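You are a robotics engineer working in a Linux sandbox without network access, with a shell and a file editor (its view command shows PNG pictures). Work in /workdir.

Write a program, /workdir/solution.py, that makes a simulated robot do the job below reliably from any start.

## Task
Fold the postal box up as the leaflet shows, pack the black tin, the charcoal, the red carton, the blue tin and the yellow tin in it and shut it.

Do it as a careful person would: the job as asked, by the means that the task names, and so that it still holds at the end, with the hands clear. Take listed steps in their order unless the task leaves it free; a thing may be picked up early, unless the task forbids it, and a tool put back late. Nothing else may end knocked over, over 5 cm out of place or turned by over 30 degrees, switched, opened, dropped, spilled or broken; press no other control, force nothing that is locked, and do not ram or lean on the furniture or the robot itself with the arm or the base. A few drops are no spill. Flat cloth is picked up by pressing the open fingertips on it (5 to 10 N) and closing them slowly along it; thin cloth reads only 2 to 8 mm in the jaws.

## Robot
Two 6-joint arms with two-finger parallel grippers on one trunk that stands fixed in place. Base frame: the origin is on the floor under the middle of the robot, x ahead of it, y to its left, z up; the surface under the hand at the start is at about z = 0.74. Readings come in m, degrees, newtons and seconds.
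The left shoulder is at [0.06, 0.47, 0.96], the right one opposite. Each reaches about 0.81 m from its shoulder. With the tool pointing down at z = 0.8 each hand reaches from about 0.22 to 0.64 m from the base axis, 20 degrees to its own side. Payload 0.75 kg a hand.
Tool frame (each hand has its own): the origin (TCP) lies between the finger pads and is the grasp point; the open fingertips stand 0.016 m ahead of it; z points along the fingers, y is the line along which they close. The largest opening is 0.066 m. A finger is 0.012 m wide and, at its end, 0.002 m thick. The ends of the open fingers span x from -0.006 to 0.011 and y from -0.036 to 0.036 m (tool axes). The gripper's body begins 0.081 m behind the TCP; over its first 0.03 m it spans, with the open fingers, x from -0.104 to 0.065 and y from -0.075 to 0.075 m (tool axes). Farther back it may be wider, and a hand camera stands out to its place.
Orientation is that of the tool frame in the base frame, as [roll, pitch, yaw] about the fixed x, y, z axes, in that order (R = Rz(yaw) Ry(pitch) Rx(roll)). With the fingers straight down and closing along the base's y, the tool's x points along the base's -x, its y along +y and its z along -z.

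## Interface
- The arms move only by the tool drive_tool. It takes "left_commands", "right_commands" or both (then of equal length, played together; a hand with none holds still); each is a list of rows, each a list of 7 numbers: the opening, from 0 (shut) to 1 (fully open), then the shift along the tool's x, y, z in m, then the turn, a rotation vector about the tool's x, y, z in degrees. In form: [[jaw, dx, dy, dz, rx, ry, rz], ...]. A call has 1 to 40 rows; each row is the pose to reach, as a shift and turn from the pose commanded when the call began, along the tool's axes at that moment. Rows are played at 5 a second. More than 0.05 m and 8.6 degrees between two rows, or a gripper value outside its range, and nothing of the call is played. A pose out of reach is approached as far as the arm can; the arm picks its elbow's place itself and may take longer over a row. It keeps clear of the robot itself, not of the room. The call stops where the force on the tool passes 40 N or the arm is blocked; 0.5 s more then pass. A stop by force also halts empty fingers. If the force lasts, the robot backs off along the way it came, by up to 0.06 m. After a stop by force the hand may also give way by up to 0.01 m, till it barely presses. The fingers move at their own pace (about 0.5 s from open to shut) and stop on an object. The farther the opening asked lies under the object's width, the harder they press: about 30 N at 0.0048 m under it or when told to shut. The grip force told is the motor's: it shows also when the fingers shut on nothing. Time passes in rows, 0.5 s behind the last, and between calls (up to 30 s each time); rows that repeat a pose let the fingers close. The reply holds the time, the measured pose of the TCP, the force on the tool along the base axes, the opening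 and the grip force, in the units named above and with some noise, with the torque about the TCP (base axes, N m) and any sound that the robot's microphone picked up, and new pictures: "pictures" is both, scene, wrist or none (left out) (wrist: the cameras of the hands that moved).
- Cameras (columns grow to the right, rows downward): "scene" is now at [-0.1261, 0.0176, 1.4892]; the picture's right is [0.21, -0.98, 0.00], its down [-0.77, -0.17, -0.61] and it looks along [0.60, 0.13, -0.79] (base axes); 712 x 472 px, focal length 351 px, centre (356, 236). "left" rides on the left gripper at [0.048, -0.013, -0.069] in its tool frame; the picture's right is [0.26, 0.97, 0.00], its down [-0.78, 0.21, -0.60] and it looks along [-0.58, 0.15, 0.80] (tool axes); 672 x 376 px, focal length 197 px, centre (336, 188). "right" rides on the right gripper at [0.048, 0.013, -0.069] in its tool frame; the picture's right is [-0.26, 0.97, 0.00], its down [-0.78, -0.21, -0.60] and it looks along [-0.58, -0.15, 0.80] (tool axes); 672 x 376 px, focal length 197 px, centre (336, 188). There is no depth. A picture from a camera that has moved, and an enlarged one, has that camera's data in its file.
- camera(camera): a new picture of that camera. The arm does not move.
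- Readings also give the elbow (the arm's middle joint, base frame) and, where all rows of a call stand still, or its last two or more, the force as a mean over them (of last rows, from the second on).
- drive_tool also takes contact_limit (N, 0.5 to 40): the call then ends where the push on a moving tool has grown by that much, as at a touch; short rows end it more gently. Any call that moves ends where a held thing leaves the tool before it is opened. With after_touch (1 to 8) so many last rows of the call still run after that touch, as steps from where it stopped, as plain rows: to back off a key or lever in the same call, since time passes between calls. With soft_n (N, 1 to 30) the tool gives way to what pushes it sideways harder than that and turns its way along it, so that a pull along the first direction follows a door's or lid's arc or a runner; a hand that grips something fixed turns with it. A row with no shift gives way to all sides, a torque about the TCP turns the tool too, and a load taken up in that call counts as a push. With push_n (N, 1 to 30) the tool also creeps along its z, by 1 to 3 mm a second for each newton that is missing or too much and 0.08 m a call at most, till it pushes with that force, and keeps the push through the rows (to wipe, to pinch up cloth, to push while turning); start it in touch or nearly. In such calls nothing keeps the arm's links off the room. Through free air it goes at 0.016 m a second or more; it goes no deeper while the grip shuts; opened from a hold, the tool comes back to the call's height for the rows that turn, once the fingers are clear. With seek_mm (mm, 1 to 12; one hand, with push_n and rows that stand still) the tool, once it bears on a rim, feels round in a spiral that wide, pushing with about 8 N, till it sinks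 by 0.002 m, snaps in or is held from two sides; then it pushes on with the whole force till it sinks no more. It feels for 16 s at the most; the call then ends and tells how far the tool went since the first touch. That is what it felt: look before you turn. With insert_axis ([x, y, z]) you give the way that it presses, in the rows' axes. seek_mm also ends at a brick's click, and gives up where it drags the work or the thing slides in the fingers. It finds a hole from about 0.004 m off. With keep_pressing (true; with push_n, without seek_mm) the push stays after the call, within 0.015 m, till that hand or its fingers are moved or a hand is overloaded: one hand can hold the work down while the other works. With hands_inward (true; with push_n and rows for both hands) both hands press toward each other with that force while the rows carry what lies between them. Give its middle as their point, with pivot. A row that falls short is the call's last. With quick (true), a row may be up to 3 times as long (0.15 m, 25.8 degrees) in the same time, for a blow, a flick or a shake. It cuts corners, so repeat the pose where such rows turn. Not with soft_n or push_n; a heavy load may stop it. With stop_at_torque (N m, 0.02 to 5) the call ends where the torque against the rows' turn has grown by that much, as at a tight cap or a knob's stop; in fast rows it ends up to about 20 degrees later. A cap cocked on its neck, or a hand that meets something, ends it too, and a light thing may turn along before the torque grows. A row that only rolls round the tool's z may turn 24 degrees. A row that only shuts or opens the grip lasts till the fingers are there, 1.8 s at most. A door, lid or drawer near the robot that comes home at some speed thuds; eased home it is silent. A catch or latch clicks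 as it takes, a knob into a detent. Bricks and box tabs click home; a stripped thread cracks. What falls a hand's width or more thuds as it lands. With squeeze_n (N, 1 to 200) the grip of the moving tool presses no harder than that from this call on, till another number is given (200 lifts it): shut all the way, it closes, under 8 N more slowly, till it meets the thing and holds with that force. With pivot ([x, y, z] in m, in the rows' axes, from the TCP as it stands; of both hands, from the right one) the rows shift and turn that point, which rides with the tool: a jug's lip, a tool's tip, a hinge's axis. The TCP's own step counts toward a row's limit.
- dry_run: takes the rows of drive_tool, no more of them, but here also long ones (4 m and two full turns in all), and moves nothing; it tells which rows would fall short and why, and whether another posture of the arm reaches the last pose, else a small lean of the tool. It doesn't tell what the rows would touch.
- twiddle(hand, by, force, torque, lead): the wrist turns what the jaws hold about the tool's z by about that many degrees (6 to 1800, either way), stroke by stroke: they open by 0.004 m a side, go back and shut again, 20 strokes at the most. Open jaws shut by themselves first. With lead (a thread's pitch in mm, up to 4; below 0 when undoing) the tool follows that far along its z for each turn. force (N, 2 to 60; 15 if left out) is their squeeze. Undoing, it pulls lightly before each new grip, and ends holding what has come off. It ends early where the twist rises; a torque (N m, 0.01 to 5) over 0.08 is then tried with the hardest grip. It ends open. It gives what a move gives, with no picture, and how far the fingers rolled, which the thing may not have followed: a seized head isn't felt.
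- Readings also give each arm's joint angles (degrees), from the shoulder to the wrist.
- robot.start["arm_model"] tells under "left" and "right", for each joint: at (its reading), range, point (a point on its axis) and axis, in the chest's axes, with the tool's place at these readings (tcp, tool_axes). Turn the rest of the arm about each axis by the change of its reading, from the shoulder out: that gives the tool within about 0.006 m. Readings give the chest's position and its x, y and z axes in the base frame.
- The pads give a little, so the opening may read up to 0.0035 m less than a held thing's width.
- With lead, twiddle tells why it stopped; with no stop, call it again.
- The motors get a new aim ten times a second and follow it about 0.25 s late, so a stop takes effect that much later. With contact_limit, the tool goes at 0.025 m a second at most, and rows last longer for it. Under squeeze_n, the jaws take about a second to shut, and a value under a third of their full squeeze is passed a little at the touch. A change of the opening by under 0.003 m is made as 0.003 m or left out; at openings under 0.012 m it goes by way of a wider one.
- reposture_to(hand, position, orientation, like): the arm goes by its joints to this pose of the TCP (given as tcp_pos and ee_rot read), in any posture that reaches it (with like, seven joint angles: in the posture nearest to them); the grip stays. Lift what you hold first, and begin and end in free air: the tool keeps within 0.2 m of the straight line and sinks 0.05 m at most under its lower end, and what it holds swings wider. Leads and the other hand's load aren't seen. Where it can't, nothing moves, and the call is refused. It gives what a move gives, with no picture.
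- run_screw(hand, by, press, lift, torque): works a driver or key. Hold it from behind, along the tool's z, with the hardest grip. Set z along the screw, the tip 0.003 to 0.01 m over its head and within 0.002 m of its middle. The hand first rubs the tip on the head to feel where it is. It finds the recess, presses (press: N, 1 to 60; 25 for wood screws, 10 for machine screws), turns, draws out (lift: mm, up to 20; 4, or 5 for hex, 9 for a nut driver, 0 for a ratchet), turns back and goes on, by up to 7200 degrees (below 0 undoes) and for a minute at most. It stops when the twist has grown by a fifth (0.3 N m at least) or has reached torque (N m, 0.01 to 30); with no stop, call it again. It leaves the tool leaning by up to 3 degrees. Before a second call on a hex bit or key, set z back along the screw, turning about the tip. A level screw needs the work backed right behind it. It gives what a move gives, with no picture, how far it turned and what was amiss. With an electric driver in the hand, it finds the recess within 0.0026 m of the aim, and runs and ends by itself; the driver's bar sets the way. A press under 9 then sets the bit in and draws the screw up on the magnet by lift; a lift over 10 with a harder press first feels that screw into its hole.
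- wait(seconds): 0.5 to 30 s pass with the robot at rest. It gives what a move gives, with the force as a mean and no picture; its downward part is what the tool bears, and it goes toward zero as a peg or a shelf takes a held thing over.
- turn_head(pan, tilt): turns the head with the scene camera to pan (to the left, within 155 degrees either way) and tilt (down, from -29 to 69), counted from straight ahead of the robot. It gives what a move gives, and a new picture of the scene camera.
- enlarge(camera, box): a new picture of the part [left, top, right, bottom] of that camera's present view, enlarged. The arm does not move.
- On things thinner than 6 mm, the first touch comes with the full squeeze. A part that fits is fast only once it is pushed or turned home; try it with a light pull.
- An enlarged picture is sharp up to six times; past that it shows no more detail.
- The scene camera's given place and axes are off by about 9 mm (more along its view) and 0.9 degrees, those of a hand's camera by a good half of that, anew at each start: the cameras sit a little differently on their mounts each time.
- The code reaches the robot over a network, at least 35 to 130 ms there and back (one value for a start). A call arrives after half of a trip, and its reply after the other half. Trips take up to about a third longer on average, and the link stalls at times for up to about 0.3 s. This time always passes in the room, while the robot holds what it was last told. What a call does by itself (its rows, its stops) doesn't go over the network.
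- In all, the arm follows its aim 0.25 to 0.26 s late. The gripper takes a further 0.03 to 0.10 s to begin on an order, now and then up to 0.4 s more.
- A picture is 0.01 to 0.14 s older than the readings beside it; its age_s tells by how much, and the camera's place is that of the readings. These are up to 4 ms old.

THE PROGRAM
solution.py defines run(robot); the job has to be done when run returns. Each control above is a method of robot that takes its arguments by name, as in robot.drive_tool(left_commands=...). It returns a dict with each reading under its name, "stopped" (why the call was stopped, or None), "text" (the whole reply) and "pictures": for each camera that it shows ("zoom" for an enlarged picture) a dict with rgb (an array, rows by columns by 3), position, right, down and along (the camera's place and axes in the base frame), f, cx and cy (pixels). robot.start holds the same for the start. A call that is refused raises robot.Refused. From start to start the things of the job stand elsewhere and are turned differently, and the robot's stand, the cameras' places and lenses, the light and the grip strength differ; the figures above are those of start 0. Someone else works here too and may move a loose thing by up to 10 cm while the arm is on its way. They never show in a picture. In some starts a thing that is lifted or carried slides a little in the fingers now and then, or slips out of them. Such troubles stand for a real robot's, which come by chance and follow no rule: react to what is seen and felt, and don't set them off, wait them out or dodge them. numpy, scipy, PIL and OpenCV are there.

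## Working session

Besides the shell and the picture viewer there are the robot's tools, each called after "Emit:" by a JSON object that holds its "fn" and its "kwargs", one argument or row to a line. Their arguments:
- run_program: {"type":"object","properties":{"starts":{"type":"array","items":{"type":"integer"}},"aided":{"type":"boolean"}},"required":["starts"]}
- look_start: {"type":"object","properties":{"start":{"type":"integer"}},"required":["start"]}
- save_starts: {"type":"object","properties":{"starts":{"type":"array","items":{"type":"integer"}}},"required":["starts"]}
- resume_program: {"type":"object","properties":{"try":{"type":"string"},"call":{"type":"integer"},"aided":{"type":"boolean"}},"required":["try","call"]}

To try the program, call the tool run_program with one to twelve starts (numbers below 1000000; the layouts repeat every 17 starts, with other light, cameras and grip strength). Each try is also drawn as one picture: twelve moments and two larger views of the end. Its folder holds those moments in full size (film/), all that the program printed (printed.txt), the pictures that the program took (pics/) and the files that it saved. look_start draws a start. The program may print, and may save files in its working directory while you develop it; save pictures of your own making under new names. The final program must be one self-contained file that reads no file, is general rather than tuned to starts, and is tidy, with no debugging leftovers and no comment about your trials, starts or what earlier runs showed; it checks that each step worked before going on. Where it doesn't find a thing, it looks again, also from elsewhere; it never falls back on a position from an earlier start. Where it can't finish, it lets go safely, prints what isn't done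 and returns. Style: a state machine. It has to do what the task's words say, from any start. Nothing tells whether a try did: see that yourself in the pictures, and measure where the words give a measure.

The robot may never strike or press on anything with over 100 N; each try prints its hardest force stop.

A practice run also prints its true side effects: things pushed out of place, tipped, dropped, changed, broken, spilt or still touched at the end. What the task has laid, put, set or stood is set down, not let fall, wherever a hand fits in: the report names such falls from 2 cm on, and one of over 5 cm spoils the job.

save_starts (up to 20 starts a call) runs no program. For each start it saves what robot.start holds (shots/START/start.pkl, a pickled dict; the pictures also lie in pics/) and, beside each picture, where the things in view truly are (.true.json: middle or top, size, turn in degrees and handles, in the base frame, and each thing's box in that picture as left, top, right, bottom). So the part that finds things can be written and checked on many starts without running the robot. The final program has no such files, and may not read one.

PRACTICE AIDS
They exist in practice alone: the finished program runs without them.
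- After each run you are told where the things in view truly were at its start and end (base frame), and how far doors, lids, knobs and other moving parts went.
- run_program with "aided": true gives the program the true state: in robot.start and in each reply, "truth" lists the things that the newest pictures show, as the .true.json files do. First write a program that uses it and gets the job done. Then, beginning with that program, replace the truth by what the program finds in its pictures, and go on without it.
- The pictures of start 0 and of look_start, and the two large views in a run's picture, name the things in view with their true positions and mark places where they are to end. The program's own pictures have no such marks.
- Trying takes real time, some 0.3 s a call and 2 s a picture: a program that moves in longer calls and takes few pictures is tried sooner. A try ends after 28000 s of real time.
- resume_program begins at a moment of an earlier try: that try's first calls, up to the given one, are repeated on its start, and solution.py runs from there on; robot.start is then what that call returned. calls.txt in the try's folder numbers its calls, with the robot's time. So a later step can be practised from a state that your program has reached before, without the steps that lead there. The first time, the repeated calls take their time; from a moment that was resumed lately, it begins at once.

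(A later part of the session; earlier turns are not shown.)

```bash
cd /workdir && cat src/a_geom.py src/b_arm.py
```

```text
import copy
import itertools
import math
import re
from collections import Counter, namedtuple
from contextlib import suppress
from functools import partial

import cv2
import numpy as np
from scipy.spatial.distance import cdist
from scipy.spatial.transform import Rotation

# ---------------------------------------------------------------- geometry

X, Y, Z = np.eye(3)


def sin(a):
    return np.sin(np.radians(a))


def cos(a):
    return np.cos(np.radians(a))


def unit(v):
    v = np.asarray(v, float)
    return v / np.linalg.norm(v)


def turn(axis, angle):
    """Rotation matrix about a unit axis; all angles are in degrees."""
    x, y, z = axis
    k = np.array([[0, -z, y], [z, 0, -x], [-y, x, 0]], float)
    a = math.radians(angle)
    return np.eye(3) + math.sin(a) * k + (1 - math.cos(a)) * k @ k


def from_rotvec(v):
    return Rotation.from_rotvec(np.asarray(v, float), degrees=True).as_matrix()


def to_rotvec(R):
    return Rotation.from_matrix(R).as_rotvec(degrees=True)


def wrap(a):
    return (a + 180) % 360 - 180


def steps(a, b, size):
    """Values from a (left out) to b that lie at most size apart."""
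    return np.linspace(a, b, max(1, math.ceil(abs(b - a) / size)) + 1)[1:]


# -------------------------------------------------------------- kinematics

SHOULDER = {'left': np.array([0.06, 0.47, 0.96]), 'right': np.array([0.06, -0.47, 0.96])}
MIRROR = {'left': -1, 'right': 1}
UPPER_ARM, FOREARM, HAND = np.array([0.0595, 0, 0.3]), 0.3, 0.1998
JOINT_RANGE = np.array([[-172, 172], [-100, 68.5], [35, 174], [-172, 172], [-102, 123], [-170, 170]], float)
STRAIGHT_WRIST = 12
JOINT_STIFFNESS = np.array([150, 260, 220, 30, 128, 15.0])
OPEN = 0.066
TIP = np.array([0.0025, 0, 0.0155])
HAND_CORNERS = np.array([(x, y, z) for x, w in ((-0.104, 0.025), (0.0, 0.075), (0.065, 0.015))
                         for y in (-w, w) for z in (-0.081, -0.111)])
HAND_BODY = np.vstack([HAND_CORNERS, [(0.055, y, -0.06) for y in (-0.02, 0.02)],
                       [(x, y, z) for x in (-0.04, 0.04) for y in (-0.04, 0.04) for z in (-0.16, -0.22)]])
FINGERS = np.array([(x * f, side * (0.035 + 0.035 * f), 0.016 - 0.09 * f)
                    for f in (0, 0.33, 0.67, 1) for x in (-0.03, 0.03) for side in (-1, 0, 1)])
HAND_POINTS = np.vstack([HAND_BODY, FINGERS])
PARKING = {'left': (0.28, 0.45, 0.95), 'right': (0.28, -0.58, 0.95)}
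PLATE_EDGE, PLATE_TOP, TABLE = 0.186, 0.853, 0.74
APART = 0.04
NOBODY = np.full((1, 3), 9.0)


def forward(hand, q):
    m = MIRROR[hand]
    R = turn(Z, m * q[0]) @ turn(Y, q[1])
    elbow = SHOULDER[hand] + R @ UPPER_ARM
    R = R @ turn(Y, q[2])
    wrist = elbow + R[:, 2] * FOREARM
    R = R @ turn(Z, m * q[3]) @ turn(Y, q[4]) @ turn(Z, m * q[5])
    return wrist + R[:, 2] * HAND, R


def inverse(hand, p, R, near=None):
    m = MIRROR[hand]
    w = p - R[:, 2] * HAND - SHOULDER[hand]
    upper = np.linalg.norm(UPPER_ARM)
    bend = math.degrees(math.atan2(UPPER_ARM[0], UPPER_ARM[2]))
    el = math.acos(np.clip((w @ w - upper ** 2 - FOREARM ** 2) / (2 * upper * FOREARM), -1, 1))
    lean = math.atan2(math.hypot(w[0], w[1]), w[2]) - math.atan2(FOREARM * math.sin(el), upper + FOREARM * math.cos(el))
    q1, q2, q3 = math.degrees(math.atan2(w[1], w[0])), math.degrees(lean) - bend, math.degrees(el) + bend
    M = (turn(Z, q1) @ turn(Y, q2 + q3)).T @ R
    q4, q5, q6 = np.degrees([math.atan2(M[1, 2], M[0, 2]), math.acos(np.clip(M[2, 2], -1, 1)),
                             math.atan2(M[2, 1], -M[2, 0])])
    q = np.array([m * q1, q2, q3, m * q4, q5, m * q6])
    if near is None:
        return q
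    flipped = np.array([*q[:3], wrap(q[3] + 180), -q5, wrap(q[5] + 180)])
    return min(q, flipped, key=lambda c: np.abs(c - near).sum())


def least_bend(q0, q1):
    """How near the wrist comes to being straight while the tool swings from one posture to the other."""
    a, b = (q[4] * np.exp(1j * math.radians(q[3])) for q in (q0, q1))
    return np.abs(np.linspace(a, b, 9)).min()


def jacobian(hand, q):
    p, R = forward(hand, q)
    J = np.zeros((6, 6))
    for k in range(6):
        p1, R1 = forward(hand, q + 0.01 * np.eye(6)[k])
        J[:3, k] = (p1 - p) / math.radians(0.01)
        D = R1 @ R.T
        J[3:, k] = np.array([D[2, 1], D[0, 2], D[1, 0]]) / math.radians(0.01)
    return J


def joint_lag(hand, q):
    """Sag of the joints and half the width of their friction band, in degrees."""
    p, R = forward(hand, q)
    r = np.hypot(*(p - 0.7 * HAND * R[:, 2] - SHOULDER[hand])[:2])
    return (np.array([-0.02, 0.03 + 2.85 * r, 0.3, 0, 0, 0]),
            np.array([0.13, 0.78 + 0.95 * r, 0.35, 0.25, 0.33, 0.2]))


# -------------------------------------------------------------------- arms

class Setback(Exception):
    """A step went wrong; the hands have to get clear and the step be tried again."""


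# A waypoint: tool position and axes, opening to ask for, the wrench the tool is to exert,
# and whether it is meant to go in among the things on the table.
Way = namedtuple('Way', 'p R opening wrench picking', defaults=[False])
NO_WRENCH = np.zeros(6)
FLIPS = np.eye(3), turn(Z, 180)


def tool_axes(across, lean=0.0, pitch=0.0):
    """Fingers down and closing along `across`; the tips lean that way and pitch to its left."""
    y = unit(across)
    R = np.column_stack([np.cross(y, -Z), y, -Z])
    return turn(np.cross(y, Z), lean) @ turn(y, pitch) @ R


def tip_way(point, R, opening, finger=0, force=None, ask=None):
    """Waypoint with the tip of one finger (-1 or 1 along the tool's y; 0: between them) at a point."""
    offset = R @ (TIP + Y * finger * opening / 2)
    wrench = NO_WRENCH if force is None else np.r_[force, np.cross(offset, force)]
    return Way(np.asarray(point, float) - offset, R, opening if ask is None else ask, wrench)


def outward(hand, p):
    return unit((p - SHOULDER[hand]) * (1, 1, 0))


def camera_axes(picture):
    return np.column_stack([picture['right'], picture['down'], picture['along']])


def shifted(way, d):
    return way._replace(p=way.p + d)


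class Arm:
    """One arm. Its soft joints trail their aim, so each aim is led by the expected lag.

    Waypoints are true poses; `errors` holds how the arm and its camera differ from their readings.
    They are given for a tool whose y axis may point either way along the closing line;
    `flip` tells which of the two the wrist really takes.
    """

    # Joint offsets (6), shift (3) and tilt (2) of the shoulder, stretch of the links, turn (3) and shift (3) of the camera.
    ERROR_SPREAD = np.array([0.6, 1, 1, 2, 3, 2, *[0.008] * 3, 0.4, 0.4, 0.012, *[0.4] * 3, *[0.006] * 3])

    def __init__(self, rig, hand):
        self.rig, self.hand = rig, hand
        self.errors = np.zeros(len(self.ERROR_SPREAD))
        self.flip = np.eye(3)
        self.aim = self.read()
        self.load = np.zeros(6)
        self.way = Way(*self.aim, self.opening, NO_WRENCH)

    def reading(self, name):
        return self.rig.readings[self.hand + '_' + name]

    def read(self):
        return (np.array(self.reading('tcp_pos')),
                Rotation.from_euler('xyz', self.reading('ee_rot'), degrees=True).as_matrix())

    @property
    def other(self):
        return self.rig.left if self is self.rig.right else self.rig.right

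    @property
    def opening(self):
        return self.reading('width')

    @property
    def joints(self):
        return inverse(self.hand, *self.read(), np.delete(self.reading('joint angles'), 2))

    def pose_at(self, q, errors=None):
        """Where the tool truly is when the joints read q."""
        e = self.errors if errors is None else errors
        p, R = forward(self.hand, q + e[:6])
        shoulder, tilt = SHOULDER[self.hand], turn(X, e[9]) @ turn(Y, e[10])
        wrist = shoulder + e[6:9] + tilt @ (p - R[:, 2] * HAND - shoulder) * (1 + e[11])
        return wrist + tilt @ R[:, 2] * HAND, tilt @ R

    def joints_for(self, way, near=None, flip=None):
        """What the joints read when the tool is truly at the waypoint."""
        e, R = self.errors, way.R @ (self.flip if flip is None else flip)
        shoulder, tilt = SHOULDER[self.hand], turn(X, e[9]) @ turn(Y, e[10])
        wrist = way.p + way.R @ TIP - R @ (TIP + Z * HAND)
        wrist, R = shoulder + tilt.T @ (wrist - shoulder - e[6:9]) / (1 + e[11]), tilt.T @ R
        return inverse(self.hand, wrist + R[:, 2] * HAND, R, near) - e[:6]

    @property
    def here(self):
        """The measured pose as a waypoint."""
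        p, R = self.pose_at(self.joints)
        return Way(p + R @ TIP - R @ self.flip @ TIP, R @ self.flip, self.way.opening, NO_WRENCH)

    def tip(self, finger=0):
        p, R = self.here[:2]
        return p + R @ (TIP + Y * finger * self.opening / 2)

    def camera_pose(self, q, picture, errors=None):
        """The true place and axes of the hand's camera for a picture that was taken at q."""
        e = self.errors if errors is None else errors
        (p0, R0), (p, R) = forward(self.hand, q), self.pose_at(q, e)
        return (p + R @ (R0.T @ (picture['position'] - p0) + e[15:18]),
                R @ turn(X, e[12]) @ turn(Y, e[13]) @ turn(Z, e[14]) @ R0.T @ camera_axes(picture))

    def load_of(self, q, way):
        """How far the joints have to be aimed beyond q for the tool to exert the waypoint's wrench."""
        if not way.wrench.any():
            return np.zeros(6)
        return np.degrees(jacobian(self.hand, q).T @ way.wrench / JOINT_STIFFNESS)

    def strain(self, ways, flip, beside=None):
        """How near the waypoints come to the arm's limits, a straight wrist, the robot, the table and the other arm.

        Over 0 is too near. `beside` holds the other arm's body if that will not stay where it is now.
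        """
        worst, q = -1e3, None
        beside = self.other.body(self.other.joints) if beside is None else beside
        for way in ways:
            last, q = q, self.joints_for(way, None, flip)
            last = q if last is None else last
            worst = max(worst, (JOINT_RANGE[:, 0] - q).max(), (q - JOINT_RANGE[:, 1]).max(),
                        np.abs(q - last)[[3, 5]].max() - 190, STRAIGHT_WRIST - least_bend(last, q))
            if worst > 0:
                break
            aim = q + self.load_of(q, way)
            p, R = forward(self.hand, q)
            x, _, z = (p + HAND_POINTS @ R.T).T
            crowding = max(np.minimum(PLATE_EDGE - x, PLATE_TOP - z).max(), -self.rig.leeway(way, flip),
                           APART - cdist(self.body(q), beside).min())
            worst = max(worst, (JOINT_RANGE[:, 0] - aim).max(), (aim - JOINT_RANGE[:, 1]).max(), crowding * 1000)
            if worst > 0:
                break
        return worst

    def best_flip(self, ways, camera=None, beside=None):
        """The way round of the wrist for these waypoints; camera is the side for the hand's camera."""
        def cost(flip):
            side = 0 if camera is None else -25 * np.sign((ways[0].R @ flip)[:, 0] @ camera)
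            roll = max(abs(self.joints_for(w, None, flip)[5]) for w in ways)
            return 1000 * (self.strain(ways, flip, beside) > 0) + 4 * side + roll
        return min(FLIPS, key=cost)

    def can(self, ways, beside=None):
        return any(self.strain(ways, flip, beside) <= 0 for flip in FLIPS)

    def first_that_fits(self, ways_for, options, beside=None):
        """The first of the options whose waypoints lie within the arm's reach."""
        for option in options:
            if self.can(ways_for(option), beside):
                return option
        raise Setback(f'out of the {self.hand} arm\'s reach')

    def body_along(self, ways, flip):
        return np.vstack([self.body(self.joints_for(way, None, flip)) for way in ways])

    def body(self, q):
        """Points on the hand and the forearm."""
        p, R = self.pose_at(q)
        m = MIRROR[self.hand]
        elbow = SHOULDER[self.hand] + turn(Z, m * q[0]) @ turn(Y, q[1]) @ UPPER_ARM
        return np.vstack([p + HAND_POINTS @ R.T, np.linspace(p - HAND * R[:, 2], elbow, 8)])

    def clearance(self, q0, q1):
        """The least room that the hand has on the joints' straight way between two postures."""
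        swept = np.vstack([self.body(q) for q in np.linspace(q0, q1, 14)])
        return min(self.rig.room(swept).min(), cdist(swept, self.other.body(self.other.joints)).min() - APART)

    def route(self, q0, q1):
        """Postures that lead from one to another, by way of higher ones where that gives more room."""
        def raised(q, h):
            p, R = self.pose_at(q)
            return self.joints_for(Way(p + h * (Z - 0.3 * outward(self.hand, p)), R, 0, NO_WRENCH), q, np.eye(3))

        def room(route):
            within = all(((JOINT_RANGE[:, 0] < q) & (q < JOINT_RANGE[:, 1])).all() for q in route[:-1])
            return min(0.02, *(self.clearance(a, b) for a, b in zip([q0] + route, route))) if within else -1

        routes = [[q1]] + [r for h in (0.06, 0.12, 0.18) for r in
                           ([raised(q0, h), q1], [raised(q1, h), q1], [raised(q0, h), raised(q1, h), q1])]
        enough = min(0.02, self.clearance(q0, q0), self.clearance(q1, q1)) - 0.002
        return next((r for r in routes if room(r) >= enough), None) or max(routes, key=room)

    def reposture(self, q, halvings=3):
        p, R = forward(self.hand, q)
        try:
            self.rig.call('reposture_to', hand=self.hand, position=p.tolist(), like=np.insert(q, 2, 0).tolist(),
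                          orientation=Rotation.from_matrix(R).as_euler('xyz', degrees=True).tolist())
            self.aim = p, R
        except Setback:
            if not halvings:
                raise
            self.reposture((self.joints + q) / 2, halvings - 1)
            self.reposture(q, halvings - 1)

    def jump(self, way, then=(), camera=None, flip=None):
        """Go by the joints to a waypoint in free air, in a planned posture or one that suits the waypoints after it."""
        if flip is None:
            flip = self.best_flip([way, *then], camera)
            if self.strain([way, *then], flip) > 0:
                raise Setback(f'out of the {self.hand} arm\'s reach')
        for q in self.route(self.joints, self.joints_for(way, None, flip)):
            self.reposture(q)
        self.flip, self.load = flip, np.zeros(6)
        self.rig.trail = [paths for paths in self.rig.trail if self not in paths]
        self.way = way._replace(opening=self.way.opening, wrench=NO_WRENCH)

    def park(self):
        """Go to where the arm hides nothing from the head's camera."""
        way = tip_way(PARKING[self.hand], tool_axes(Y), OPEN)
        if np.linalg.norm(self.way.p - way.p) > 0.01:
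            self.jump(way)

    def settle(self):
        """After a stop, take the pose that the arm has got to as its aim."""
        self.way, self.load = self.here, np.zeros(6)
        q = self.joints
        with suppress(Setback):
            self.reposture(q - joint_lag(self.hand, q)[0], 0)

    def let_go(self):
        for move in (lambda: self.grip(min(OPEN, self.opening + 0.02), squeeze_n=200),
                     lambda: self.shift(0.04 * Z - 0.04 * self.way.R[:, 2])):
            with suppress(Setback):
                self.settle()
                move()

    def path(self, ways, step=0.03, twist=6.5):
        """The waypoints with more put between them, one for each row."""
        out, a = [], self.way
        for b in ways:
            v = to_rotvec(a.R.T @ b.R)
            n = max(1, math.ceil(max(np.linalg.norm(b.p - a.p) / step, np.linalg.norm(v) / twist)))
            for k in range(1, n + 1):
                t = k / n
                out.append(Way(a.p + t * (b.p - a.p), a.R @ from_rotvec(t * v),
                               a.opening + t * (b.opening - a.opening), a.wrench + t * (b.wrench - a.wrench)))
            a = b
        return out

    def lead(self, path):
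        """The aims that make the arm follow a path."""
        q = self.joints
        aim = inverse(self.hand, *self.aim, q) - self.load
        aims = []
        for way in path:
            goal = self.joints_for(way, q)
            sag, play = joint_lag(self.hand, goal)
            moving = np.clip(np.abs(goal - q) / 0.12, 0, 1)
            resting = np.clip(aim, goal - sag - play, goal - sag + play)
            aim = moving * (goal - sag + play * np.sign(goal - q)) + (1 - moving) * resting
            q = np.where(moving >= 1, goal, q)
            self.load = self.load_of(goal, way)
            aims.append((*forward(self.hand, aim + self.load), way.opening))
        self.way = path[-1]
        return aims

    def move(self, *ways, step=0.03, twist=6.5, **options):
        return self.rig.follow({self: self.path(ways, step, twist)}, **options)

    def shift(self, d, **options):
        return self.move(shifted(self.way, d), **options)

    def grip(self, opening, rows=3, **options):
        return self.move(*[self.way._replace(opening=opening)] * rows, **options)

    def land(self, finger=0, depth=0.03):
        """Lower the hand till a fingertip bears on something; returns where that tip is."""
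        for _ in range(math.ceil(depth / 0.005)):
            before = self.tip(finger)[2]
            self.shift(-0.005 * Z, step=0.0025)
            if self.here.p[2] - self.way.p[2] > 0.003 and before - self.tip(finger)[2] < 0.0025:
                self.way = self.here
                return self.tip(finger)
        raise Setback('felt nothing under the finger')

    def press(self, force, finger=0):
        """Bear on the work with the fingertip where it stands."""
        way = tip_way(self.tip(finger), self.here.R, self.opening, finger, force, self.way.opening)
        self.move(way._replace(wrench=way.wrench / 2), way)


class Rig:
    """The robot with its two arms and its latest readings."""

    def __init__(self, robot):
        self.robot, self.readings = robot, robot.start
        self.left, self.right = Arm(self, 'left'), Arm(self, 'right')
        self.box, self.table, self.goods = None, None, {}
        self.trail, self.clicks = [], 0

    def call(self, name, **arguments):
        try:
            reply = getattr(self.robot, name)(**arguments)
        except self.robot.Refused as refusal:
            raise Setback(f'{name} was refused: {refusal}')
        if 'left_tcp_pos' in reply:
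            self.readings = reply
        self.clicks += sum(line.count('click') for line in reply['text'].splitlines() if 'heard' in line)
        self.note(name, reply)  # dev
        return reply

    def room(self, points):
        """How far each point is from the box, the things on the table and what stands behind them."""
        gap = points[:, 2] - TABLE - 0.03
        if self.table is not None:
            gap = np.minimum(gap, self.table.gap(points))
        return gap if self.box is None else np.minimum(gap, self.box.distance(points))

    def level_under(self, good):
        """What a good at this place stands on: another good, the box's floor, the board or the table."""
        for other in self.goods.values():
            if other.name != good.name and self.box.holds(other) and other.distance(good(0, 0, 0.005)[None])[0] < 0.008:
                return other['z'] + other.height
        if self.box.holds(good):
            return TABLE + CARD
        return TABLE if self.table is not None and self.table.apart[Table.cells(good.centre)] > 0 else BOARD

    def gap(self, points, picking=False):
        """The least room between these points and the things on the table, the box left out."""
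        low = points[points[:, 2] < TABLE + 0.06]
        goods = [good for good in self.goods.values() if len(low) and not picking and not self.box.holds(good)]
        return min([self.table.gap(points, picking).min()] + [good.distance(low).min() - 0.005 for good in goods])

    def leeway(self, way, flip):
        """The least room between a hand and the table with its things. Low fingertips need the table under them."""
        fingers = FINGERS - np.sign(FINGERS) * Y * (OPEN - way.opening) / 2
        points = way.p + np.vstack([HAND_BODY, fingers]) @ (way.R @ flip).T
        least = points[:len(HAND_CORNERS), 2].min() - TABLE - 0.004
        if self.table is None:
            return least
        tips = way.p + np.array([TIP + Y * side * way.opening / 2 for side in (-1, 1)]) @ way.R.T
        return min(least, self.gap(points, way.picking),
                   np.maximum(tips[:, 0] - self.table.edge - 0.008, tips[:, 2] - TABLE - 0.0035).min())

    def rows_for(self, paths):
        """The arms' aims for their paths, equal in number and no farther apart than rows may be."""
        n = max(len(path) for path in paths.values())
        aims = {arm: [arm.aim] + arm.lead(path + path[-1:] * (n - len(path))) for arm, path in paths.items()}
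        rows = {arm: [] for arm in paths}
        for k in range(n):
            moves = {arm: (a[k + 1][0] - a[k][0], to_rotvec(a[k][1].T @ a[k + 1][1])) for arm, a in aims.items()}
            parts = max(1, *(math.ceil(max(np.linalg.norm(d) / 0.049, np.linalg.norm(v) / 8.4))
                             for d, v in moves.values()))
            for arm, (d, v) in moves.items():
                p, R = aims[arm][k][:2]
                rows[arm] += [(p + d * i / parts, R @ from_rotvec(v * i / parts), aims[arm][k + 1][2])
                              for i in range(1, parts + 1)]
        return rows

    def follow(self, paths, carrying=False, **options):
        """Play the arms' paths together. Card that comes and goes between the fingers does not end them."""
        self.trail.append({arm: [arm.way, *path] for arm, path in paths.items()})
        rows, reply = self.rows_for(paths), None
        while any(rows.values()):
            commands = {}
            for arm, ahead in rows.items():
                p0, R0 = arm.aim
                commands[arm.hand + '_commands'] = [
                    [float(np.clip(w / OPEN, 0, 1)), *(R0.T @ (p - p0)).tolist(), *to_rotvec(R0.T @ R).tolist()]
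                    for p, R, w in ahead[:40]]
            reply = self.call('drive_tool', **commands, **options)
            stop, played = reply['stopped'] or '', 40
            if stop and (carrying or 'left the tool' not in stop) or 'out of reach' in reply['text']:
                raise Setback(stop or 'a hand fell short of its path')
            if stop:
                played = int(re.search(r'row (\d+)', stop)[1])
            for arm, ahead in rows.items():
                arm.aim = ahead[:played][-1][:2]
                if stop:
                    arm.reposture(inverse(arm.hand, *arm.aim, arm.joints), 0)
            rows = {arm: ahead[played:] for arm, ahead in rows.items()}
        return reply

    def back_out(self):
        """Take the hands back the way they came, which also sets down and lets go of what they hold."""
        trail, arms = self.trail, (self.left, self.right)
        for arm in arms:
            arm.settle()
        for paths in trail[-1:]:
            for arm, path in paths.items():
                del path[1 + min(range(len(path)), key=lambda k: np.linalg.norm(path[k].p - arm.way.p)):]
        try:
            for paths in trail[::-1]:
                self.follow({arm: [way._replace(wrench=NO_WRENCH) for way in path[::-1]] for arm, path in paths.items()},
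                            squeeze_n=200)
        except Setback:
            for arm in arms:
                arm.let_go()
        self.trail = []
```

```bash
cd /workdir && cat src/f_sides.py src/g_ears.py
```

```text
# ---------------------------------------------------------------- the sides
# A flat side offers no hold. One finger pins it beside its back ear while the other bows that ear up;
# the raised ear is a handle to bend the side up a little; then the side can be pinched and folded over.

EAR_LENGTH = 0.0546
PIN_FORCE = 22
LOWEST_LEAN, OVERFOLD = 143, 155
EAR_LIFT_PITCHES = 0, -8, -14, -20, -26
WRENCH_PITCHES = 0, 10, 20, 30
PINCH_POSES = [(lean, pitch) for lean in (25, 20) for pitch in (0, 10, 20, 30, 40)]


def ear_lift_way(box, s, pitch, lean, opening=OPEN, force=0, ask=None, pin=None):
    """The front finger on the side next to its back ear, the other one beyond that ear's end."""
    pin = box(s * 0.123, EAR_Y + EAR_LENGTH - 0.0615, CARD) if pin is None else pin
    return tip_way(pin, tool_axes(-box.y, lean, pitch), opening, 1, -force * Z, ask)


def ear_lift_ways(box, s, pitch):
    return [shifted(ear_lift_way(box, s, pitch, -5), 0.04 * Z), ear_lift_way(box, s, pitch, 5, force=PIN_FORCE),
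            shifted(ear_lift_way(box, s, pitch, -49, 0.056, PIN_FORCE), -0.01 * box.y)]


def plan_lift(s, rig, box):
    return s, rig.right.first_that_fits(lambda a: ear_lift_ways(box, s, a), EAR_LIFT_PITCHES)


def lift_ear(rig, s, pitch):
    arm, box = rig.right, rig.box
    top, *rest = ear_lift_ways(box, s, pitch)
    arm.jump(top, rest, camera=box.x)
    arm.move(top, shifted(ear_lift_way(box, s, pitch, -4), 0.008 * Z), step=0.015)
    pin = arm.land(1)
    show(arm, 'landed %s' % ((pin - box(s * 0.123, EAR_Y + EAR_LENGTH - 0.0615, CARD)) @ box.R * 1000).round(1))
    level = math.degrees(math.asin((CARD - 0.0004) / OPEN))

    def way(lean, opening=OPEN, force=PIN_FORCE, ask=None):
        return ear_lift_way(box, s, pitch, lean, opening, force, ask, pin)

    arm.move(way(-3, force=8), way(-1, force=14), way(1, force=20), way(level), way(level))
    show(arm, 'level %s' % ((arm.tip(-1) - pin) @ box.R * 1000).round(1))
    arm.move(*[way(level, w, ask=0.03) for w in (0.064, 0.063, 0.062, 0.062, 0.062, 0.062)], squeeze_n=9)
    show(arm, 'closed')
    gap = arm.opening + 0.0015 - EAR_LENGTH
    if not 0.003 < gap < 0.012:
        raise Setback('the finger missed the end of the ear')

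    def raised(angle, opening=None, force=PIN_FORCE, ask=0.03):
        along, up = gap + EAR_LENGTH * cos(angle), EAR_LENGTH * sin(angle)
        return way(level - 1 - math.degrees(math.atan2(up, along)), opening or math.hypot(along, up), force, ask)

    arm.move(*[raised(a) for a in steps(0, 24, 3)])
    arm.move(*[raised(a) for a in steps(24, 58, 4)], *[raised(58)] * 22)
    show(arm, 'up')
    arm.move(raised(58, force=10), *[shifted(raised(58, w, 0, OPEN), 0.004 * Z) for w in (0.062, OPEN, OPEN)])
    arm.move(*[shifted(raised(a, OPEN, 0, OPEN), h * Z) for a, h in
               ((45, 0.004), (30, 0.005), (20, 0.008), (12, 0.014), (6, 0.025), (0, 0.06))], squeeze_n=200)


def wrench_way(box, s, pitch, angle, ask=0.01):
    """The raised back ear held by its two edges, and turned with the side about the side's crease."""
    ear, inward = box['ear', s, BACK], -s * box.x
    height = max(0.0075, CARD / 2 + 0.033 * sin(ear) - 0.010)
    grip = np.array([s * 0.1198, EAR_Y + 0.033 * cos(ear) - 0.008 * np.tan(np.radians(pitch)), height])
    hinge = box(s * HALF_X, grip[1], CARD / 2)
    fold = turn(np.cross(Z, inward), angle)
    return tip_way(hinge + fold @ (box(*grip) - hinge), tool_axes(inward, -angle, s * pitch), 0.043, ask=ask)


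def wrench_ways(box, s, pitch):
    return [shifted(wrench_way(box, s, pitch, box['side', s], OPEN), 0.06 * Z),
            wrench_way(box, s, pitch, box['side', s]), wrench_way(box, s, pitch, 58)]


def take_ear(arm, box, s, pitch, then):
    top, low, _ = wrench_ways(box, s, pitch)
    arm.jump(top, [low, *then])
    arm.move(top, low._replace(opening=OPEN), step=0.02)
    arm.grip(low.opening, 6)
    show(arm, 'ear gripped')
    if not 0.036 < arm.opening < 0.046:
        raise Setback('the fingers missed the ear')


def leave_ear(arm):
    arm.grip(0.054)
    arm.shift(-0.07 * arm.way.R[:, 2])


def plan_wrench(s, rig, box):
    return s, rig.right.first_that_fits(lambda a: wrench_ways(box, s, a), WRENCH_PITCHES)


def wrench_side(rig, s, pitch):
    arm, box = rig.right, rig.box
    ways = [wrench_way(box, s, pitch, a) for a in steps(box['side', s], 60, 4)]
    take_ear(arm, box, s, pitch, ways[-2:-1])
    arm.move(*ways, *ways[-1:] * 30)
    show(arm, 'wrenched')
    arm.move(*[wrench_way(box, s, pitch, a) for a in steps(60, 33, 6)])
    leave_ear(arm)


def wall_way(box, s, angle, pitch, y=0.03, height=0.016, opening=0.0, force=0):
    """The side between the fingers while it stands at this angle."""
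    inward = -s * box.x
    fold = turn(np.cross(Z, inward), angle - 90)
    return tip_way(box(s * HALF_X, y, CARD / 2) + fold @ Z * height, fold @ tool_axes(inward, 0, s * pitch), opening,
                   force=-force * Z)


def pinch_ways(box, s, lean, pitch):
    """The outer finger goes in under the leaning side; then the jaws close while they rise with its rim."""
    inward, start = -s * box.x, box['side', s]
    R = tool_axes(inward, lean, s * pitch)
    down = unit(R[:, 2] - box.y * (R[:, 2] @ box.y))

    def rim(angle):
        return box(s * (HALF_X + WALL * cos(angle) + CARD / 2 * sin(angle)), 0.03, CARD / 2 + WALL * sin(angle))

    def way(angle, depth, slack):
        gap = reach * np.tan(np.radians(max(0, 90 - lean - angle))) + CARD
        return tip_way(rim(angle) + down * depth - inward * slack / 2, R, gap + slack, -1, ask=gap + slack - CARD * (slack < 0.003))

    reach = min(0.031, (rim(start)[2] - TABLE - 0.004) / cos(lean))
    return ([way(start, d, slack) for d, slack in ((-0.03, 0.022), (0, 0.018), (reach, 0.014), (reach, 0.014),
                                                   (reach, 0.014), (reach, 0.008), (reach, 0.004))]
            + [way(a, reach, 0) for a in (start, *steps(start, 90 - lean, 2.5))])


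def overfold_way(box, s, angle, pitch, height=0.016):
    """A raised back ear stands on the back wall like a foot till the side leans far enough to flatten it."""
    foot = EAR_LENGTH * sin(max(0, box['ear', s, BACK])) * np.interp(angle, (90, 126, 144), (0, 0.6, 0))
    return shifted(wall_way(box, s, angle, pitch, height=height, force=np.interp(angle, (126, 144), (0, 4))), foot * Z)


def press_way(box, s, angle, pitch, ask=0.0):
    """The side pinched near its rim. Where the hand can lean no farther, the outer fingertip presses the side on."""
    spot = box.but({('side', s): angle}).on(('side', s), s * (HALF_X + 0.031), 0.03, -CARD / 2)
    gap = np.interp(angle, (LOWEST_LEAN, 152), (CARD, 0.009))
    return tip_way(spot, wall_way(box, s, min(angle, LOWEST_LEAN), pitch).R, gap, -1,
                   -np.interp(angle, (135, OVERFOLD), (0, 16)) * Z, gap if angle > LOWEST_LEAN else ask)


def fold_side_ways(box, s, far, lean, pitch):
    return pinch_ways(box, s, min(lean, 90 - box['side', s]), pitch) + [overfold_way(box, s, a, pitch) for a in (90, far)]


def plan_side(s, rig, box):
    """A side that lies low can only be pinched near its rim, which is enough to raise it for a second, deep pinch."""
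    far = LOWEST_LEAN if box['side', s] > 42 else 98

    def ways(pose):
        return fold_side_ways(box, s, far, *pose) + [press_way(box, s, OVERFOLD, pose[1])] * (far == LOWEST_LEAN)

    return s, far, *rig.right.first_that_fits(ways, PINCH_POSES)


def fold_side(rig, s, far, lean, pitch):
    arm, box = rig.right, rig.box
    ways = fold_side_ways(box, s, far, lean, pitch)
    arm.jump(ways[0], ways[1:], camera=box.y)
    arm.move(*ways[:7], step=0.015)
    show(arm, 'deep')
    arm.move(*ways[7:-2])
    pinch(arm, 'side')
    start = max(90 - lean, box['side', s])
    height = max(0.016, (arm.tip()[2] - TABLE - CARD / 2) / sin(start))
    arm.move(*[overfold_way(box, s, a, pitch, height) for a in steps(start, far, 2.5)])
    rig.call('wait', seconds=2 if far == LOWEST_LEAN else 7)
    show(arm, 'held')
    arm.move(*[wall_way(box, s, a, pitch, height=height) for a in steps(far, max(0.56 * far, start), 6)])
    if far == LOWEST_LEAN:
        press_side(arm, box, s, pitch)
    arm.grip(0.024)
    arm.shift(0.03 * Z - 0.04 * arm.way.R[:, 2])


def press_side(arm, box, s, pitch):
    """Card keeps three fifths of a fold. A side that leans out holds its ears too high for the front wall's top."""
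    arm.grip(0.02)
    arm.move(*[wall_way(box, s, 80, pitch, height=0.031, opening=0.02)] * 3)
    pinch(arm, 'side')
    arm.move(*[press_way(box, s, a, pitch) for a in (*steps(80, 135, 5), *steps(135, OVERFOLD, 1.25))])
    arm.rig.call('wait', seconds=7)
    show(arm, 'pressed')
    arm.move(*[press_way(box, s, a, pitch) for a in (*steps(OVERFOLD, 135, 3), *steps(135, 91, 6))])


def hold_way(box, s, y, pitch, opening=0.0, rise=0.0, force=0):
    """A standing side between the fingers."""
    way = wall_way(box, s, 90, pitch, y, 0.024, opening, force)
    return shifted(way, -rise * way.R[:, 2])


def pinch(arm, what):
    arm.grip(0, 4)
    if arm.opening < 0.0008:
        raise Setback(f'the fingers missed the {what}')


def take_side(arm, box, s, y, pitch, then=(), beside=None):
    top, low = (hold_way(box, s, y, pitch, 0.03, rise) for rise in (0.065, 0))
    arm.jump(top, flip=arm.best_flip([top, low, *then], beside=beside))
    arm.move(top, low, low, low, step=0.02)
    pinch(arm, 'side')


def leave_side(arm):
    arm.move(arm.way._replace(wrench=NO_WRENCH))
    arm.grip(0.024)
    arm.shift(-0.07 * arm.way.R[:, 2])


# ----------------------------------------------------------------- the ears
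# The left hand holds the blank down while the right one pinches an ear and twists it in.
# An ear that stays short of square jams the wall that rises under it; a front ear beyond square stops the inner wall.

EAR_PITCHES = 0, 7, 14
EAR_TWIST = {FRONT: 147, BACK: 154}


def anchor_ways(box, x, heading, lean):
    """The shut fingers on the flat inner wall; they lean along the box, turned toward its far side by the heading."""
    spot = box(x, -0.164, CARD)
    R = tool_axes(turn(Z, heading) @ box.y, lean)
    return [tip_way(spot + 0.07 * Z, R, 0), tip_way(spot + 0.009 * Z, R, 0), tip_way(spot, R, 0, force=-12 * Z)]


def anchor(arm, ways, flip):
    top, low, down = ways
    arm.jump(top, [low, down], flip=flip)
    arm.move(top, top, low, step=0.02)
    arm.land()
    arm.press(down.wrench[:3])


def lift_anchor(arm):
    arm.move(arm.way._replace(wrench=NO_WRENCH))
    arm.shift(0.08 * Z)


def ear_way(box, s, t, angle, pitch, opening=0.0, rise=0.0):
    """An ear between the fingers while it is turned in by this angle.

    The side is kept leaning out a little, or else a front ear's corner would catch in the floor's slot.
    """
    upright = turn(np.cross(Z, -s * box.x), -5)
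    twist = turn(upright @ Z, s * t * angle) @ upright
    R = twist @ tool_axes(-s * box.x, 0, -s * t * pitch)
    spot = box(s * HALF_X, t * EAR_Y, CARD / 2) + twist @ (t * 0.035 * box.y + 0.028 * Z)
    return tip_way(spot - rise * R[:, 2], R, opening)


def ear_ways(box, s, t, pitch):
    start = box['ear', s, t]
    return ([ear_way(box, s, t, start, pitch, 0.03, rise) for rise in (0.05, 0)]
            + [ear_way(box, s, t, a, pitch) for a in steps(start, EAR_TWIST[t], 36)])


def plan_ear(s, t, rig, box):
    """The left hand's waypoints and flip, the right hand's pitch, and where the left arm will be."""
    pitches = [pitch for pitch in EAR_PITCHES if rig.right.can(ear_ways(box, s, t, pitch))]
    if not pitches:
        raise Setback('an ear is out of reach')
    places = (-s * 0.072,) if t == FRONT else (0.03, -0.03)
    for x, heading, lean, flip in itertools.product(places, (-15, 0, 25), (35, 28, 42), FLIPS):
        ways = anchor_ways(box, x, heading, lean)
        if rig.left.strain(ways, flip) <= 0:
            beside = rig.left.body_along(ways[2:], flip)
            for pitch in pitches:
                if rig.right.can(ear_ways(box, s, t, pitch), beside):
                    return s, t, ways, flip, pitch, beside
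    raise Setback('no room for both hands at an ear')


def fold_ear(rig, s, t, ways, flip, pitch, beside):
    arm, box = rig.right, rig.box
    anchor(rig.left, ways, flip)
    top, low, *rest = ear_ways(box, s, t, pitch)
    arm.jump(top, flip=arm.best_flip([top, low, *rest], beside=beside))
    arm.move(top, low, low, low, step=0.02)
    pinch(arm, 'ear')
    arm.move(*[ear_way(box, s, t, a, pitch) for a in steps(box['ear', s, t], EAR_TWIST[t], 6)])
    rig.call('wait', seconds=7)
    show(arm, 'twisted')
    arm.move(*[ear_way(box, s, t, a, pitch) for a in steps(EAR_TWIST[t], 0.6 * EAR_TWIST[t], 6)])
    arm.grip(0.02)
    arm.shift(0.06 * Z)
    lift_anchor(rig.left)
```

```bash
cd /workdir && cat src/h_front.py src/i_lid.py
```

```text
# ----------------------------------------------------------- the front wall
# The right hand lifts the box by a side so that a finger of the left hand gets under the front strip and sweeps it
# up and over. Then the left hand pushes the strip down inside the box, straddles the wall and squeezes the tabs home.

# The angles of the strip's three creases, and the force that it takes to hold them.
SWEEP = [(16, 3, 3, 2), (35, 6, 5, 3), (50, 8, 6, 4), (65, 10, 7, 5), (80, 11, 8, 6), (90, 15, 9, 8), (90, 30, 10, 8),
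         (90, 48, 11, 9), (90, 66, 12, 10), (90, 84, 13, 11)]
SPRING_BACK = [(88, 72, 10, 8), (78, 64, 6, 5), (66, 56, 3, 2), (52, 48, 0, 0), (40, 40, 0, 0)]
TUCK = [(66, 56, 3, 2), (78, 66, 6, 5), (88, 80, 10, 8), (90, 90, 13, 11), (90, 92, 24, 12), (90, 90, 38, 9),
        (90, 86, 54, 6), (90, 80, 70, 4), (90, 74, 88, 2), (90, 70, 104, 0)]
DOUBLE_WALL, ROLL_UP, ROLL_DOWN = 0.0096, 6.5, -8
HOLDS = [(NEAR, 0.025, 20), (NEAR, 0.04, 20), (NEAR, 0.03, 30), (NEAR, 0.02, 38)]


def on_strip(box, x, along, front, top, inner, force):
    """A spot on the outside of the inner wall, and the push there."""
    strip = box.but({'front': front, 'top': top, 'inner': inner})
    return strip.on('inner', x, INNER_Y - along, -CARD / 2), force * strip.frame('inner')[0][:, 2]


def keep_off_plate(*boxes):
    """The robot's plate overhangs the table; card that is raised under it gets caught."""
    for box in boxes:
        x, _, z = np.vstack(box.pieces()).T
        if ((x < PLATE_EDGE - 0.004) & (z > TABLE + 0.05)).any():
            raise Setback('the card is too near the robot')


def hoisted(box, share=1.0):
    return box.but({'z': TABLE + 0.06 * share, 'roll': -6.5 * share})


def sweep_ways(box, x, heading):
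    """The lower fingertip goes in under the strip, along SWEEP, and back out."""
    R, ways = tool_axes(turn(Z, heading) @ box.y, 47), []
    for stage in SWEEP + SPRING_BACK:
        spot, push = on_strip(box, x, 0.025, *stage)
        ways.append(tip_way(spot, R, OPEN, -1, push))
    first = ways[0]._replace(wrench=NO_WRENCH)
    return [shifted(first, -0.065 * box.y + 0.04 * Z), shifted(first, -0.045 * box.y + 0.004 * Z), first, *ways,
            shifted(ways[-1], 0.05 * Z - 0.03 * box.y)]


def tuck_ways(box, x, pitch):
    """The front fingertip pushes the strip over and down; the other finger closes in on the wall from outside."""
    start, _ = on_strip(box, x, 0.033, box['front'], box['top'], box['inner'], 0)
    ways = [tip_way(start - 0.022 * box.y + h * Z, tool_axes(box.y, 10, pitch), OPEN, 1) for h in (0.05, 0)]
    for stage in TUCK:
        spot, push = on_strip(box, x, 0.033, *stage)
        lean = np.interp(stage[2], (38, 88), (10, -2))
        gap = (spot - box(0, -HALF_Y - CARD / 2)) @ box.y / cos(lean)
        opening = min(OPEN, gap + np.interp(stage[2], (10, 13, 24, 38), (0.03, 0.02, 0.006, 0)))
        pinching = np.interp(stage[2], (22, 60), (0, 1))
        ways.append(tip_way(spot, tool_axes(box.y, lean, pitch), opening, 1, push - pinching * (push @ box.y) * box.y,
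                            opening - 0.003 * pinching))
    return ways + [rolled(ways[-1], box, ROLL_DOWN, 8)]


def rolled(way, box, angle, force=0, ask=0.0):
    """The fingers rolled about the wall that they hold; over 0 this lifts the inner one."""
    return tip_way(way.p + way.R @ TIP, turn(box.x, angle) @ way.R, 0, force=-force * Z, ask=ask)


def plan_pair(rig, box, ways_for, options, holds, places):
    """The left hand's waypoints and flip, and how the right one holds the box at each of these places meanwhile."""
    left, right = rig.left, rig.right

    def holding(hold):
        return [hold_way(box, *hold, force=12), hold_way(box, *hold, rise=0.065), *[hold_way(b, *hold) for b in places]]

    holds = [hold for hold in holds if right.can(holding(hold), NOBODY)]
    for option in options if holds else ():
        ways = ways_for(box, *option)
        for flip in FLIPS:
            if left.strain(ways[::2], flip, NOBODY) <= 0:
                beside = left.body_along(ways[::2], flip)
                for hold in holds:
                    if right.can(holding(hold), beside):
                        return ways, flip, hold, beside
    raise Setback('the front wall is out of reach')


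def plan_sweep(rig, box):
    keep_off_plate(hoisted(box))
    return plan_pair(rig, box, sweep_ways, itertools.product((0.065, 0.045), (22, 10, 34)), HOLDS, [hoisted(box)])


def plan_tuck(rig, box):
    return plan_pair(rig, box, tuck_ways, itertools.product((0.015, -0.015, 0.035), (10, 20, 30, 38)),
                     [*HOLDS, (FAR, 0.03, 15)], [])


def sweep_front(rig, ways, flip, hold, beside):
    left, right, box = rig.left, rig.right, rig.box
    entry, sweep, back = ways[:3], ways[3:3 + len(SWEEP)], ways[3 + len(SWEEP):]
    left.jump(entry[0], flip=flip)
    take_side(right, box, *hold, beside=beside)
    right.move(*[hold_way(hoisted(box, k), *hold) for k in steps(0, 1, 0.2)])
    left.move(*entry, entry[-1], step=0.015)
    show(left, 'under')
    right.move(*[hold_way(hoisted(box, k), *hold, force=12 * (1 - k)) for k in steps(1, 0, 0.125)])
    left.move(*sweep, step=0.006)
    rig.call('wait', seconds=5)
    show(left, 'over')
    left.move(*back, step=0.012)
    show(left, 'back')
    leave_side(right)


def squeeze_wall(arm, box):
    """Close on the double wall. Rolling one way lifts the tabs over the floor, rolling back sinks them till they click."""
    R, clicks, roll = arm.way.R, arm.rig.clicks, 0
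    for _ in range(8):
        arm.grip(0, 4)
        way = tip_way(arm.tip(), R, 0)
        if arm.opening > DOUBLE_WALL + 0.0012:
            arm.move(*[rolled(way, box, a) for a in (*steps(roll, ROLL_UP, 1.5), *[ROLL_UP] * 12)])
            roll = ROLL_UP
            show(arm, 'rolled up')
        if arm.opening < DOUBLE_WALL - 0.003:
            break
        closed = arm.opening <= DOUBLE_WALL + 0.0012
        if closed:
            arm.move(*[rolled(way, box, a, 8) for a in (*steps(roll, ROLL_DOWN, 1.5), *[ROLL_DOWN] * 6)])
            show(arm, 'rolled down')
            arm.move(arm.way._replace(wrench=NO_WRENCH))
            if arm.rig.clicks > clicks:
                return
        roll = ROLL_UP if closed else 0
        arm.grip(arm.opening + 0.005)
        arm.move(rolled(way, box, roll, ask=arm.way.opening), twist=3)
    raise Setback('the tabs did not go into their slots')


def tuck_front(rig, ways, flip, hold, beside):
    left, right, box = rig.left, rig.right, rig.box
    take_side(right, box, *hold, beside=beside)
    right.move(hold_way(box, *hold, force=6), hold_way(box, *hold, force=12))
    left.jump(ways[0], flip=flip)
    left.move(*ways[:2], step=0.015)
    left.move(*ways[2:6], step=0.005)
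    show(left, 'over')
    left.move(*ways[6:9], step=0.003)
    show(left, 'half')
    left.move(*ways[9:-1], step=0.003)
    show(left, 'down')
    squeeze_wall(left, box)
    left.grip(0.022)
    left.shift(0.08 * Z)
    leave_side(right)


def seat_ways(box, heading):
    """The flat back of the lower finger on top of the wall."""
    R = tool_axes(turn(Z, heading) @ box.y, 52)
    return [tip_way(box(0.015, -0.062, 0.0504 + rise), R, OPEN, -1, force * unit(0.25 * box.y - Z))
            for rise, force in ((0.04, 0), (0.004, 0), (0, 9), (0, 18), (0, 27))]


def plan_seat(rig, box):
    return seat_ways(box, rig.left.first_that_fits(lambda a: seat_ways(box, a), (10, 20, 0))),


def seat_front(rig, ways):
    arm = rig.left
    arm.jump(ways[0], ways)
    arm.move(*ways, *ways[-1:] * 12, step=0.015)
    show(arm, 'seated')
    arm.move(*ways[::-1], step=0.015)


# ------------------------------------------------------------------ the lid
# The left hand holds the tray by its front wall while the right one raises the lid and twists its wings and flap in.

GRASPS = [(x, pitch, lean) for lean in (0, 5) for x in (0.0, 0.04) for pitch in (10, 20, 30)]
FLAP_GRIPS = (0, 20), (0, 30), (0.03, 15), (0, 10), (-0.04, 20)


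def grasp_way(box, x, pitch, lean, opening=0.0, rise=0.0, force=0):
    """The double front wall between the fingers."""
    R = box.R @ tool_axes(Y, lean, pitch)
    return tip_way(box(x, -HALF_Y + 0.0033, 0.014 + rise), R, opening, force=-force * Z)


def grasp_ways(box, grasp):
    return [grasp_way(box, *grasp, 0.032, 0.06), grasp_way(box, *grasp, 0.032), grasp_way(box, *grasp, force=14)]


def take_front(arm, box, grasp, flip):
    top, low, down = grasp_ways(box, grasp)
    arm.jump(top, flip=flip)
    arm.move(top, low, low, low, step=0.02)
    arm.grip(0, 4)
    if not DOUBLE_WALL - 0.004 < arm.opening < DOUBLE_WALL + 0.004:
        raise Setback('the fingers missed the front wall')


def leave_front(arm):
    arm.move(arm.way._replace(wrench=NO_WRENCH))
    arm.grip(0.028)
    arm.shift(0.07 * Z)


def plan_lid(rig, box, ways_for, options, places=()):
    """The right hand's waypoints and flip, and the left hand's grasp and flip, also for these places of the box."""
    left, right = rig.left, rig.right
    for grasp, left_flip in itertools.product(GRASPS, FLIPS):
        holding = grasp_ways(box, grasp) + [grasp_way(b, *grasp) for b in places]
        if left.strain(holding, left_flip, NOBODY) <= 0:
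            beside = left.body_along(holding[2:], left_flip)
            for option in options:
                ways = ways_for(box, *option)
                for flip in FLIPS:
                    if right.strain(ways, flip, beside) <= 0:
                        return ways, flip, grasp, left_flip
            break
    raise Setback('the lid is out of reach')


def tipped(box, angle):
    """The box tipped up on the lower edge of its front wall."""
    edge = HALF_Y + CARD / 2
    x, y, z = box(0, edge * (cos(angle) - 1), edge * sin(angle))
    return box.but({'x': x, 'y': y, 'z': z, 'roll': angle})


def raise_ways(box, x, heading):
    """The lower fingertip goes in under the flap, swings the back wall upright, and comes back out."""
    R, ways = tool_axes(turn(Z, heading) @ -box.y, 55), []
    for back, lid, force in RAISE:
        lifted = box.but({'back': back, 'lid': lid})
        ways.append(tip_way(lifted.on('flap', x, FLAP_Y + 0.01, -CARD / 2), R, OPEN, -1,
                            force * lifted.frame('flap')[0][:, 2]))
    return [shifted(ways[0], 0.1 * box.y + 0.02 * Z), shifted(ways[0], 0.085 * box.y), *ways,
            shifted(ways[-1], 0.04 * box.y + 0.02 * Z)]


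RAISE = [(11, 6, 0), (22, 8, 2), (34, 8, 2), (48, 8, 2), (62, 8, 2), (76, 8, 2), (90, 14, 2), (90, 32, 2),
         (78, 22, 1), (62, 15, 0), (42, 8, 0)]
TIPPING = 15


def plan_raise(rig, box):
    keep_off_plate(box.but({'back': 25, 'lid': 8}))
    return plan_lid(rig, box, raise_ways, list(itertools.product((-0.04, 0), (0, -20, 20, -40))), [tipped(box, TIPPING)])


def raise_lid(rig, ways, flip, grasp, left_flip):
    left, right, box = rig.left, rig.right, rig.box
    take_front(left, box, grasp, left_flip)
    right.jump(ways[0], flip=flip)
    left.move(*[grasp_way(tipped(box, a), *grasp) for a in steps(0, TIPPING, 3)])
    right.move(*ways[:3], ways[2], step=0.015)
    show(right, 'under')
    left.move(*[grasp_way(tipped(box, a), *grasp, force=14 * (1 - a / TIPPING)) for a in steps(TIPPING, 0, 2)])
    show(left, 'lowered')
    right.move(*ways[3:10], step=0.015)
    rig.call('wait', seconds=5)
    show(right, 'up')
    right.move(*ways[10:], step=0.02)
    leave_front(left)


def twist_way(box, name, spot, inward, angle, opening=0.0, rise=0.0):
    """A wing or the flap between the fingers. On the flat blank, their tips are at the spot and they point inward."""
    R, p = box.but({name: angle}).frame(name)
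    return tip_way(p + R @ (spot - rise * inward), R @ np.column_stack([np.cross(Z, inward), Z, inward]), opening)


def twist_ways(box, name, spot, inward, far, back):
    """Take hold, lean the lid to this angle of the back wall, fold far, let it spring back, and let go."""
    start, rest, leaning = box[name], 0.62 * far, box.but({'back': back})

    def way(box, angle, *more):
        return twist_way(box, name, spot, inward, angle, *more)

    there = [way(box.but({'back': a}), start) for a in np.linspace(box['back'], back, 4)[1:]]
    home = [way(box.but({'back': a}), rest) for a in np.linspace(back, box['back'], 4)[1:]]
    return [way(box, start, 0.034, 0.055), way(box, start, 0.034), *there,
            *[way(leaning, a) for a in np.linspace(start, far, 13)[1:]],
            *[way(leaning, a) for a in np.linspace(far, rest, 5)[1:]], *home, way(box, rest, 0.024, 0.05)]


def wing_ways(box, s, pitch, back):
    return twist_ways(box, ('wing', s), np.array([s * (LID_X + 0.026), 0.249, 0]),
                      np.array([-s * sin(pitch), -cos(pitch), 0]), 158, back)


def flap_ways(box, x, pitch, back):
    return twist_ways(box, 'flap', np.array([x, FLAP_Y + 0.013, 0]), np.array([-sin(pitch), -cos(pitch), 0]), 118, back)


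def plan_wing(s, rig, box):
    return plan_lid(rig, box, wing_ways, [(s, pitch, back) for pitch in (30, 22, 15) for back in (box['back'], 66)])


def plan_flap(rig, box):
    return plan_lid(rig, box, flap_ways, [(*grip, box['back'] + more) for more in (0, -12, 12) for grip in FLAP_GRIPS])


def twist(rig, ways, flip, grasp, left_flip):
    left, right = rig.left, rig.right
    take_front(left, rig.box, grasp, left_flip)
    left.move(grasp_way(rig.box, *grasp, force=7), grasp_way(rig.box, *grasp, force=14))
    right.jump(ways[0], flip=flip)
    right.move(ways[0], *ways[1:2] * 3, step=0.02)
    right.grip(0, 4)
    show(right, 'pinched')
    if right.opening < 0.0008:
        raise Setback('the fingers missed the lid')
    right.move(*ways[2:11], step=0.015)
    show(right, 'half')
    right.move(*ways[11:17], step=0.015)
    rig.call('wait', seconds=7)
    show(right, 'twisted')
    right.move(*ways[17:-1], step=0.015)
    right.grip(0.024)
    right.move(ways[-1])
    leave_front(left)
```

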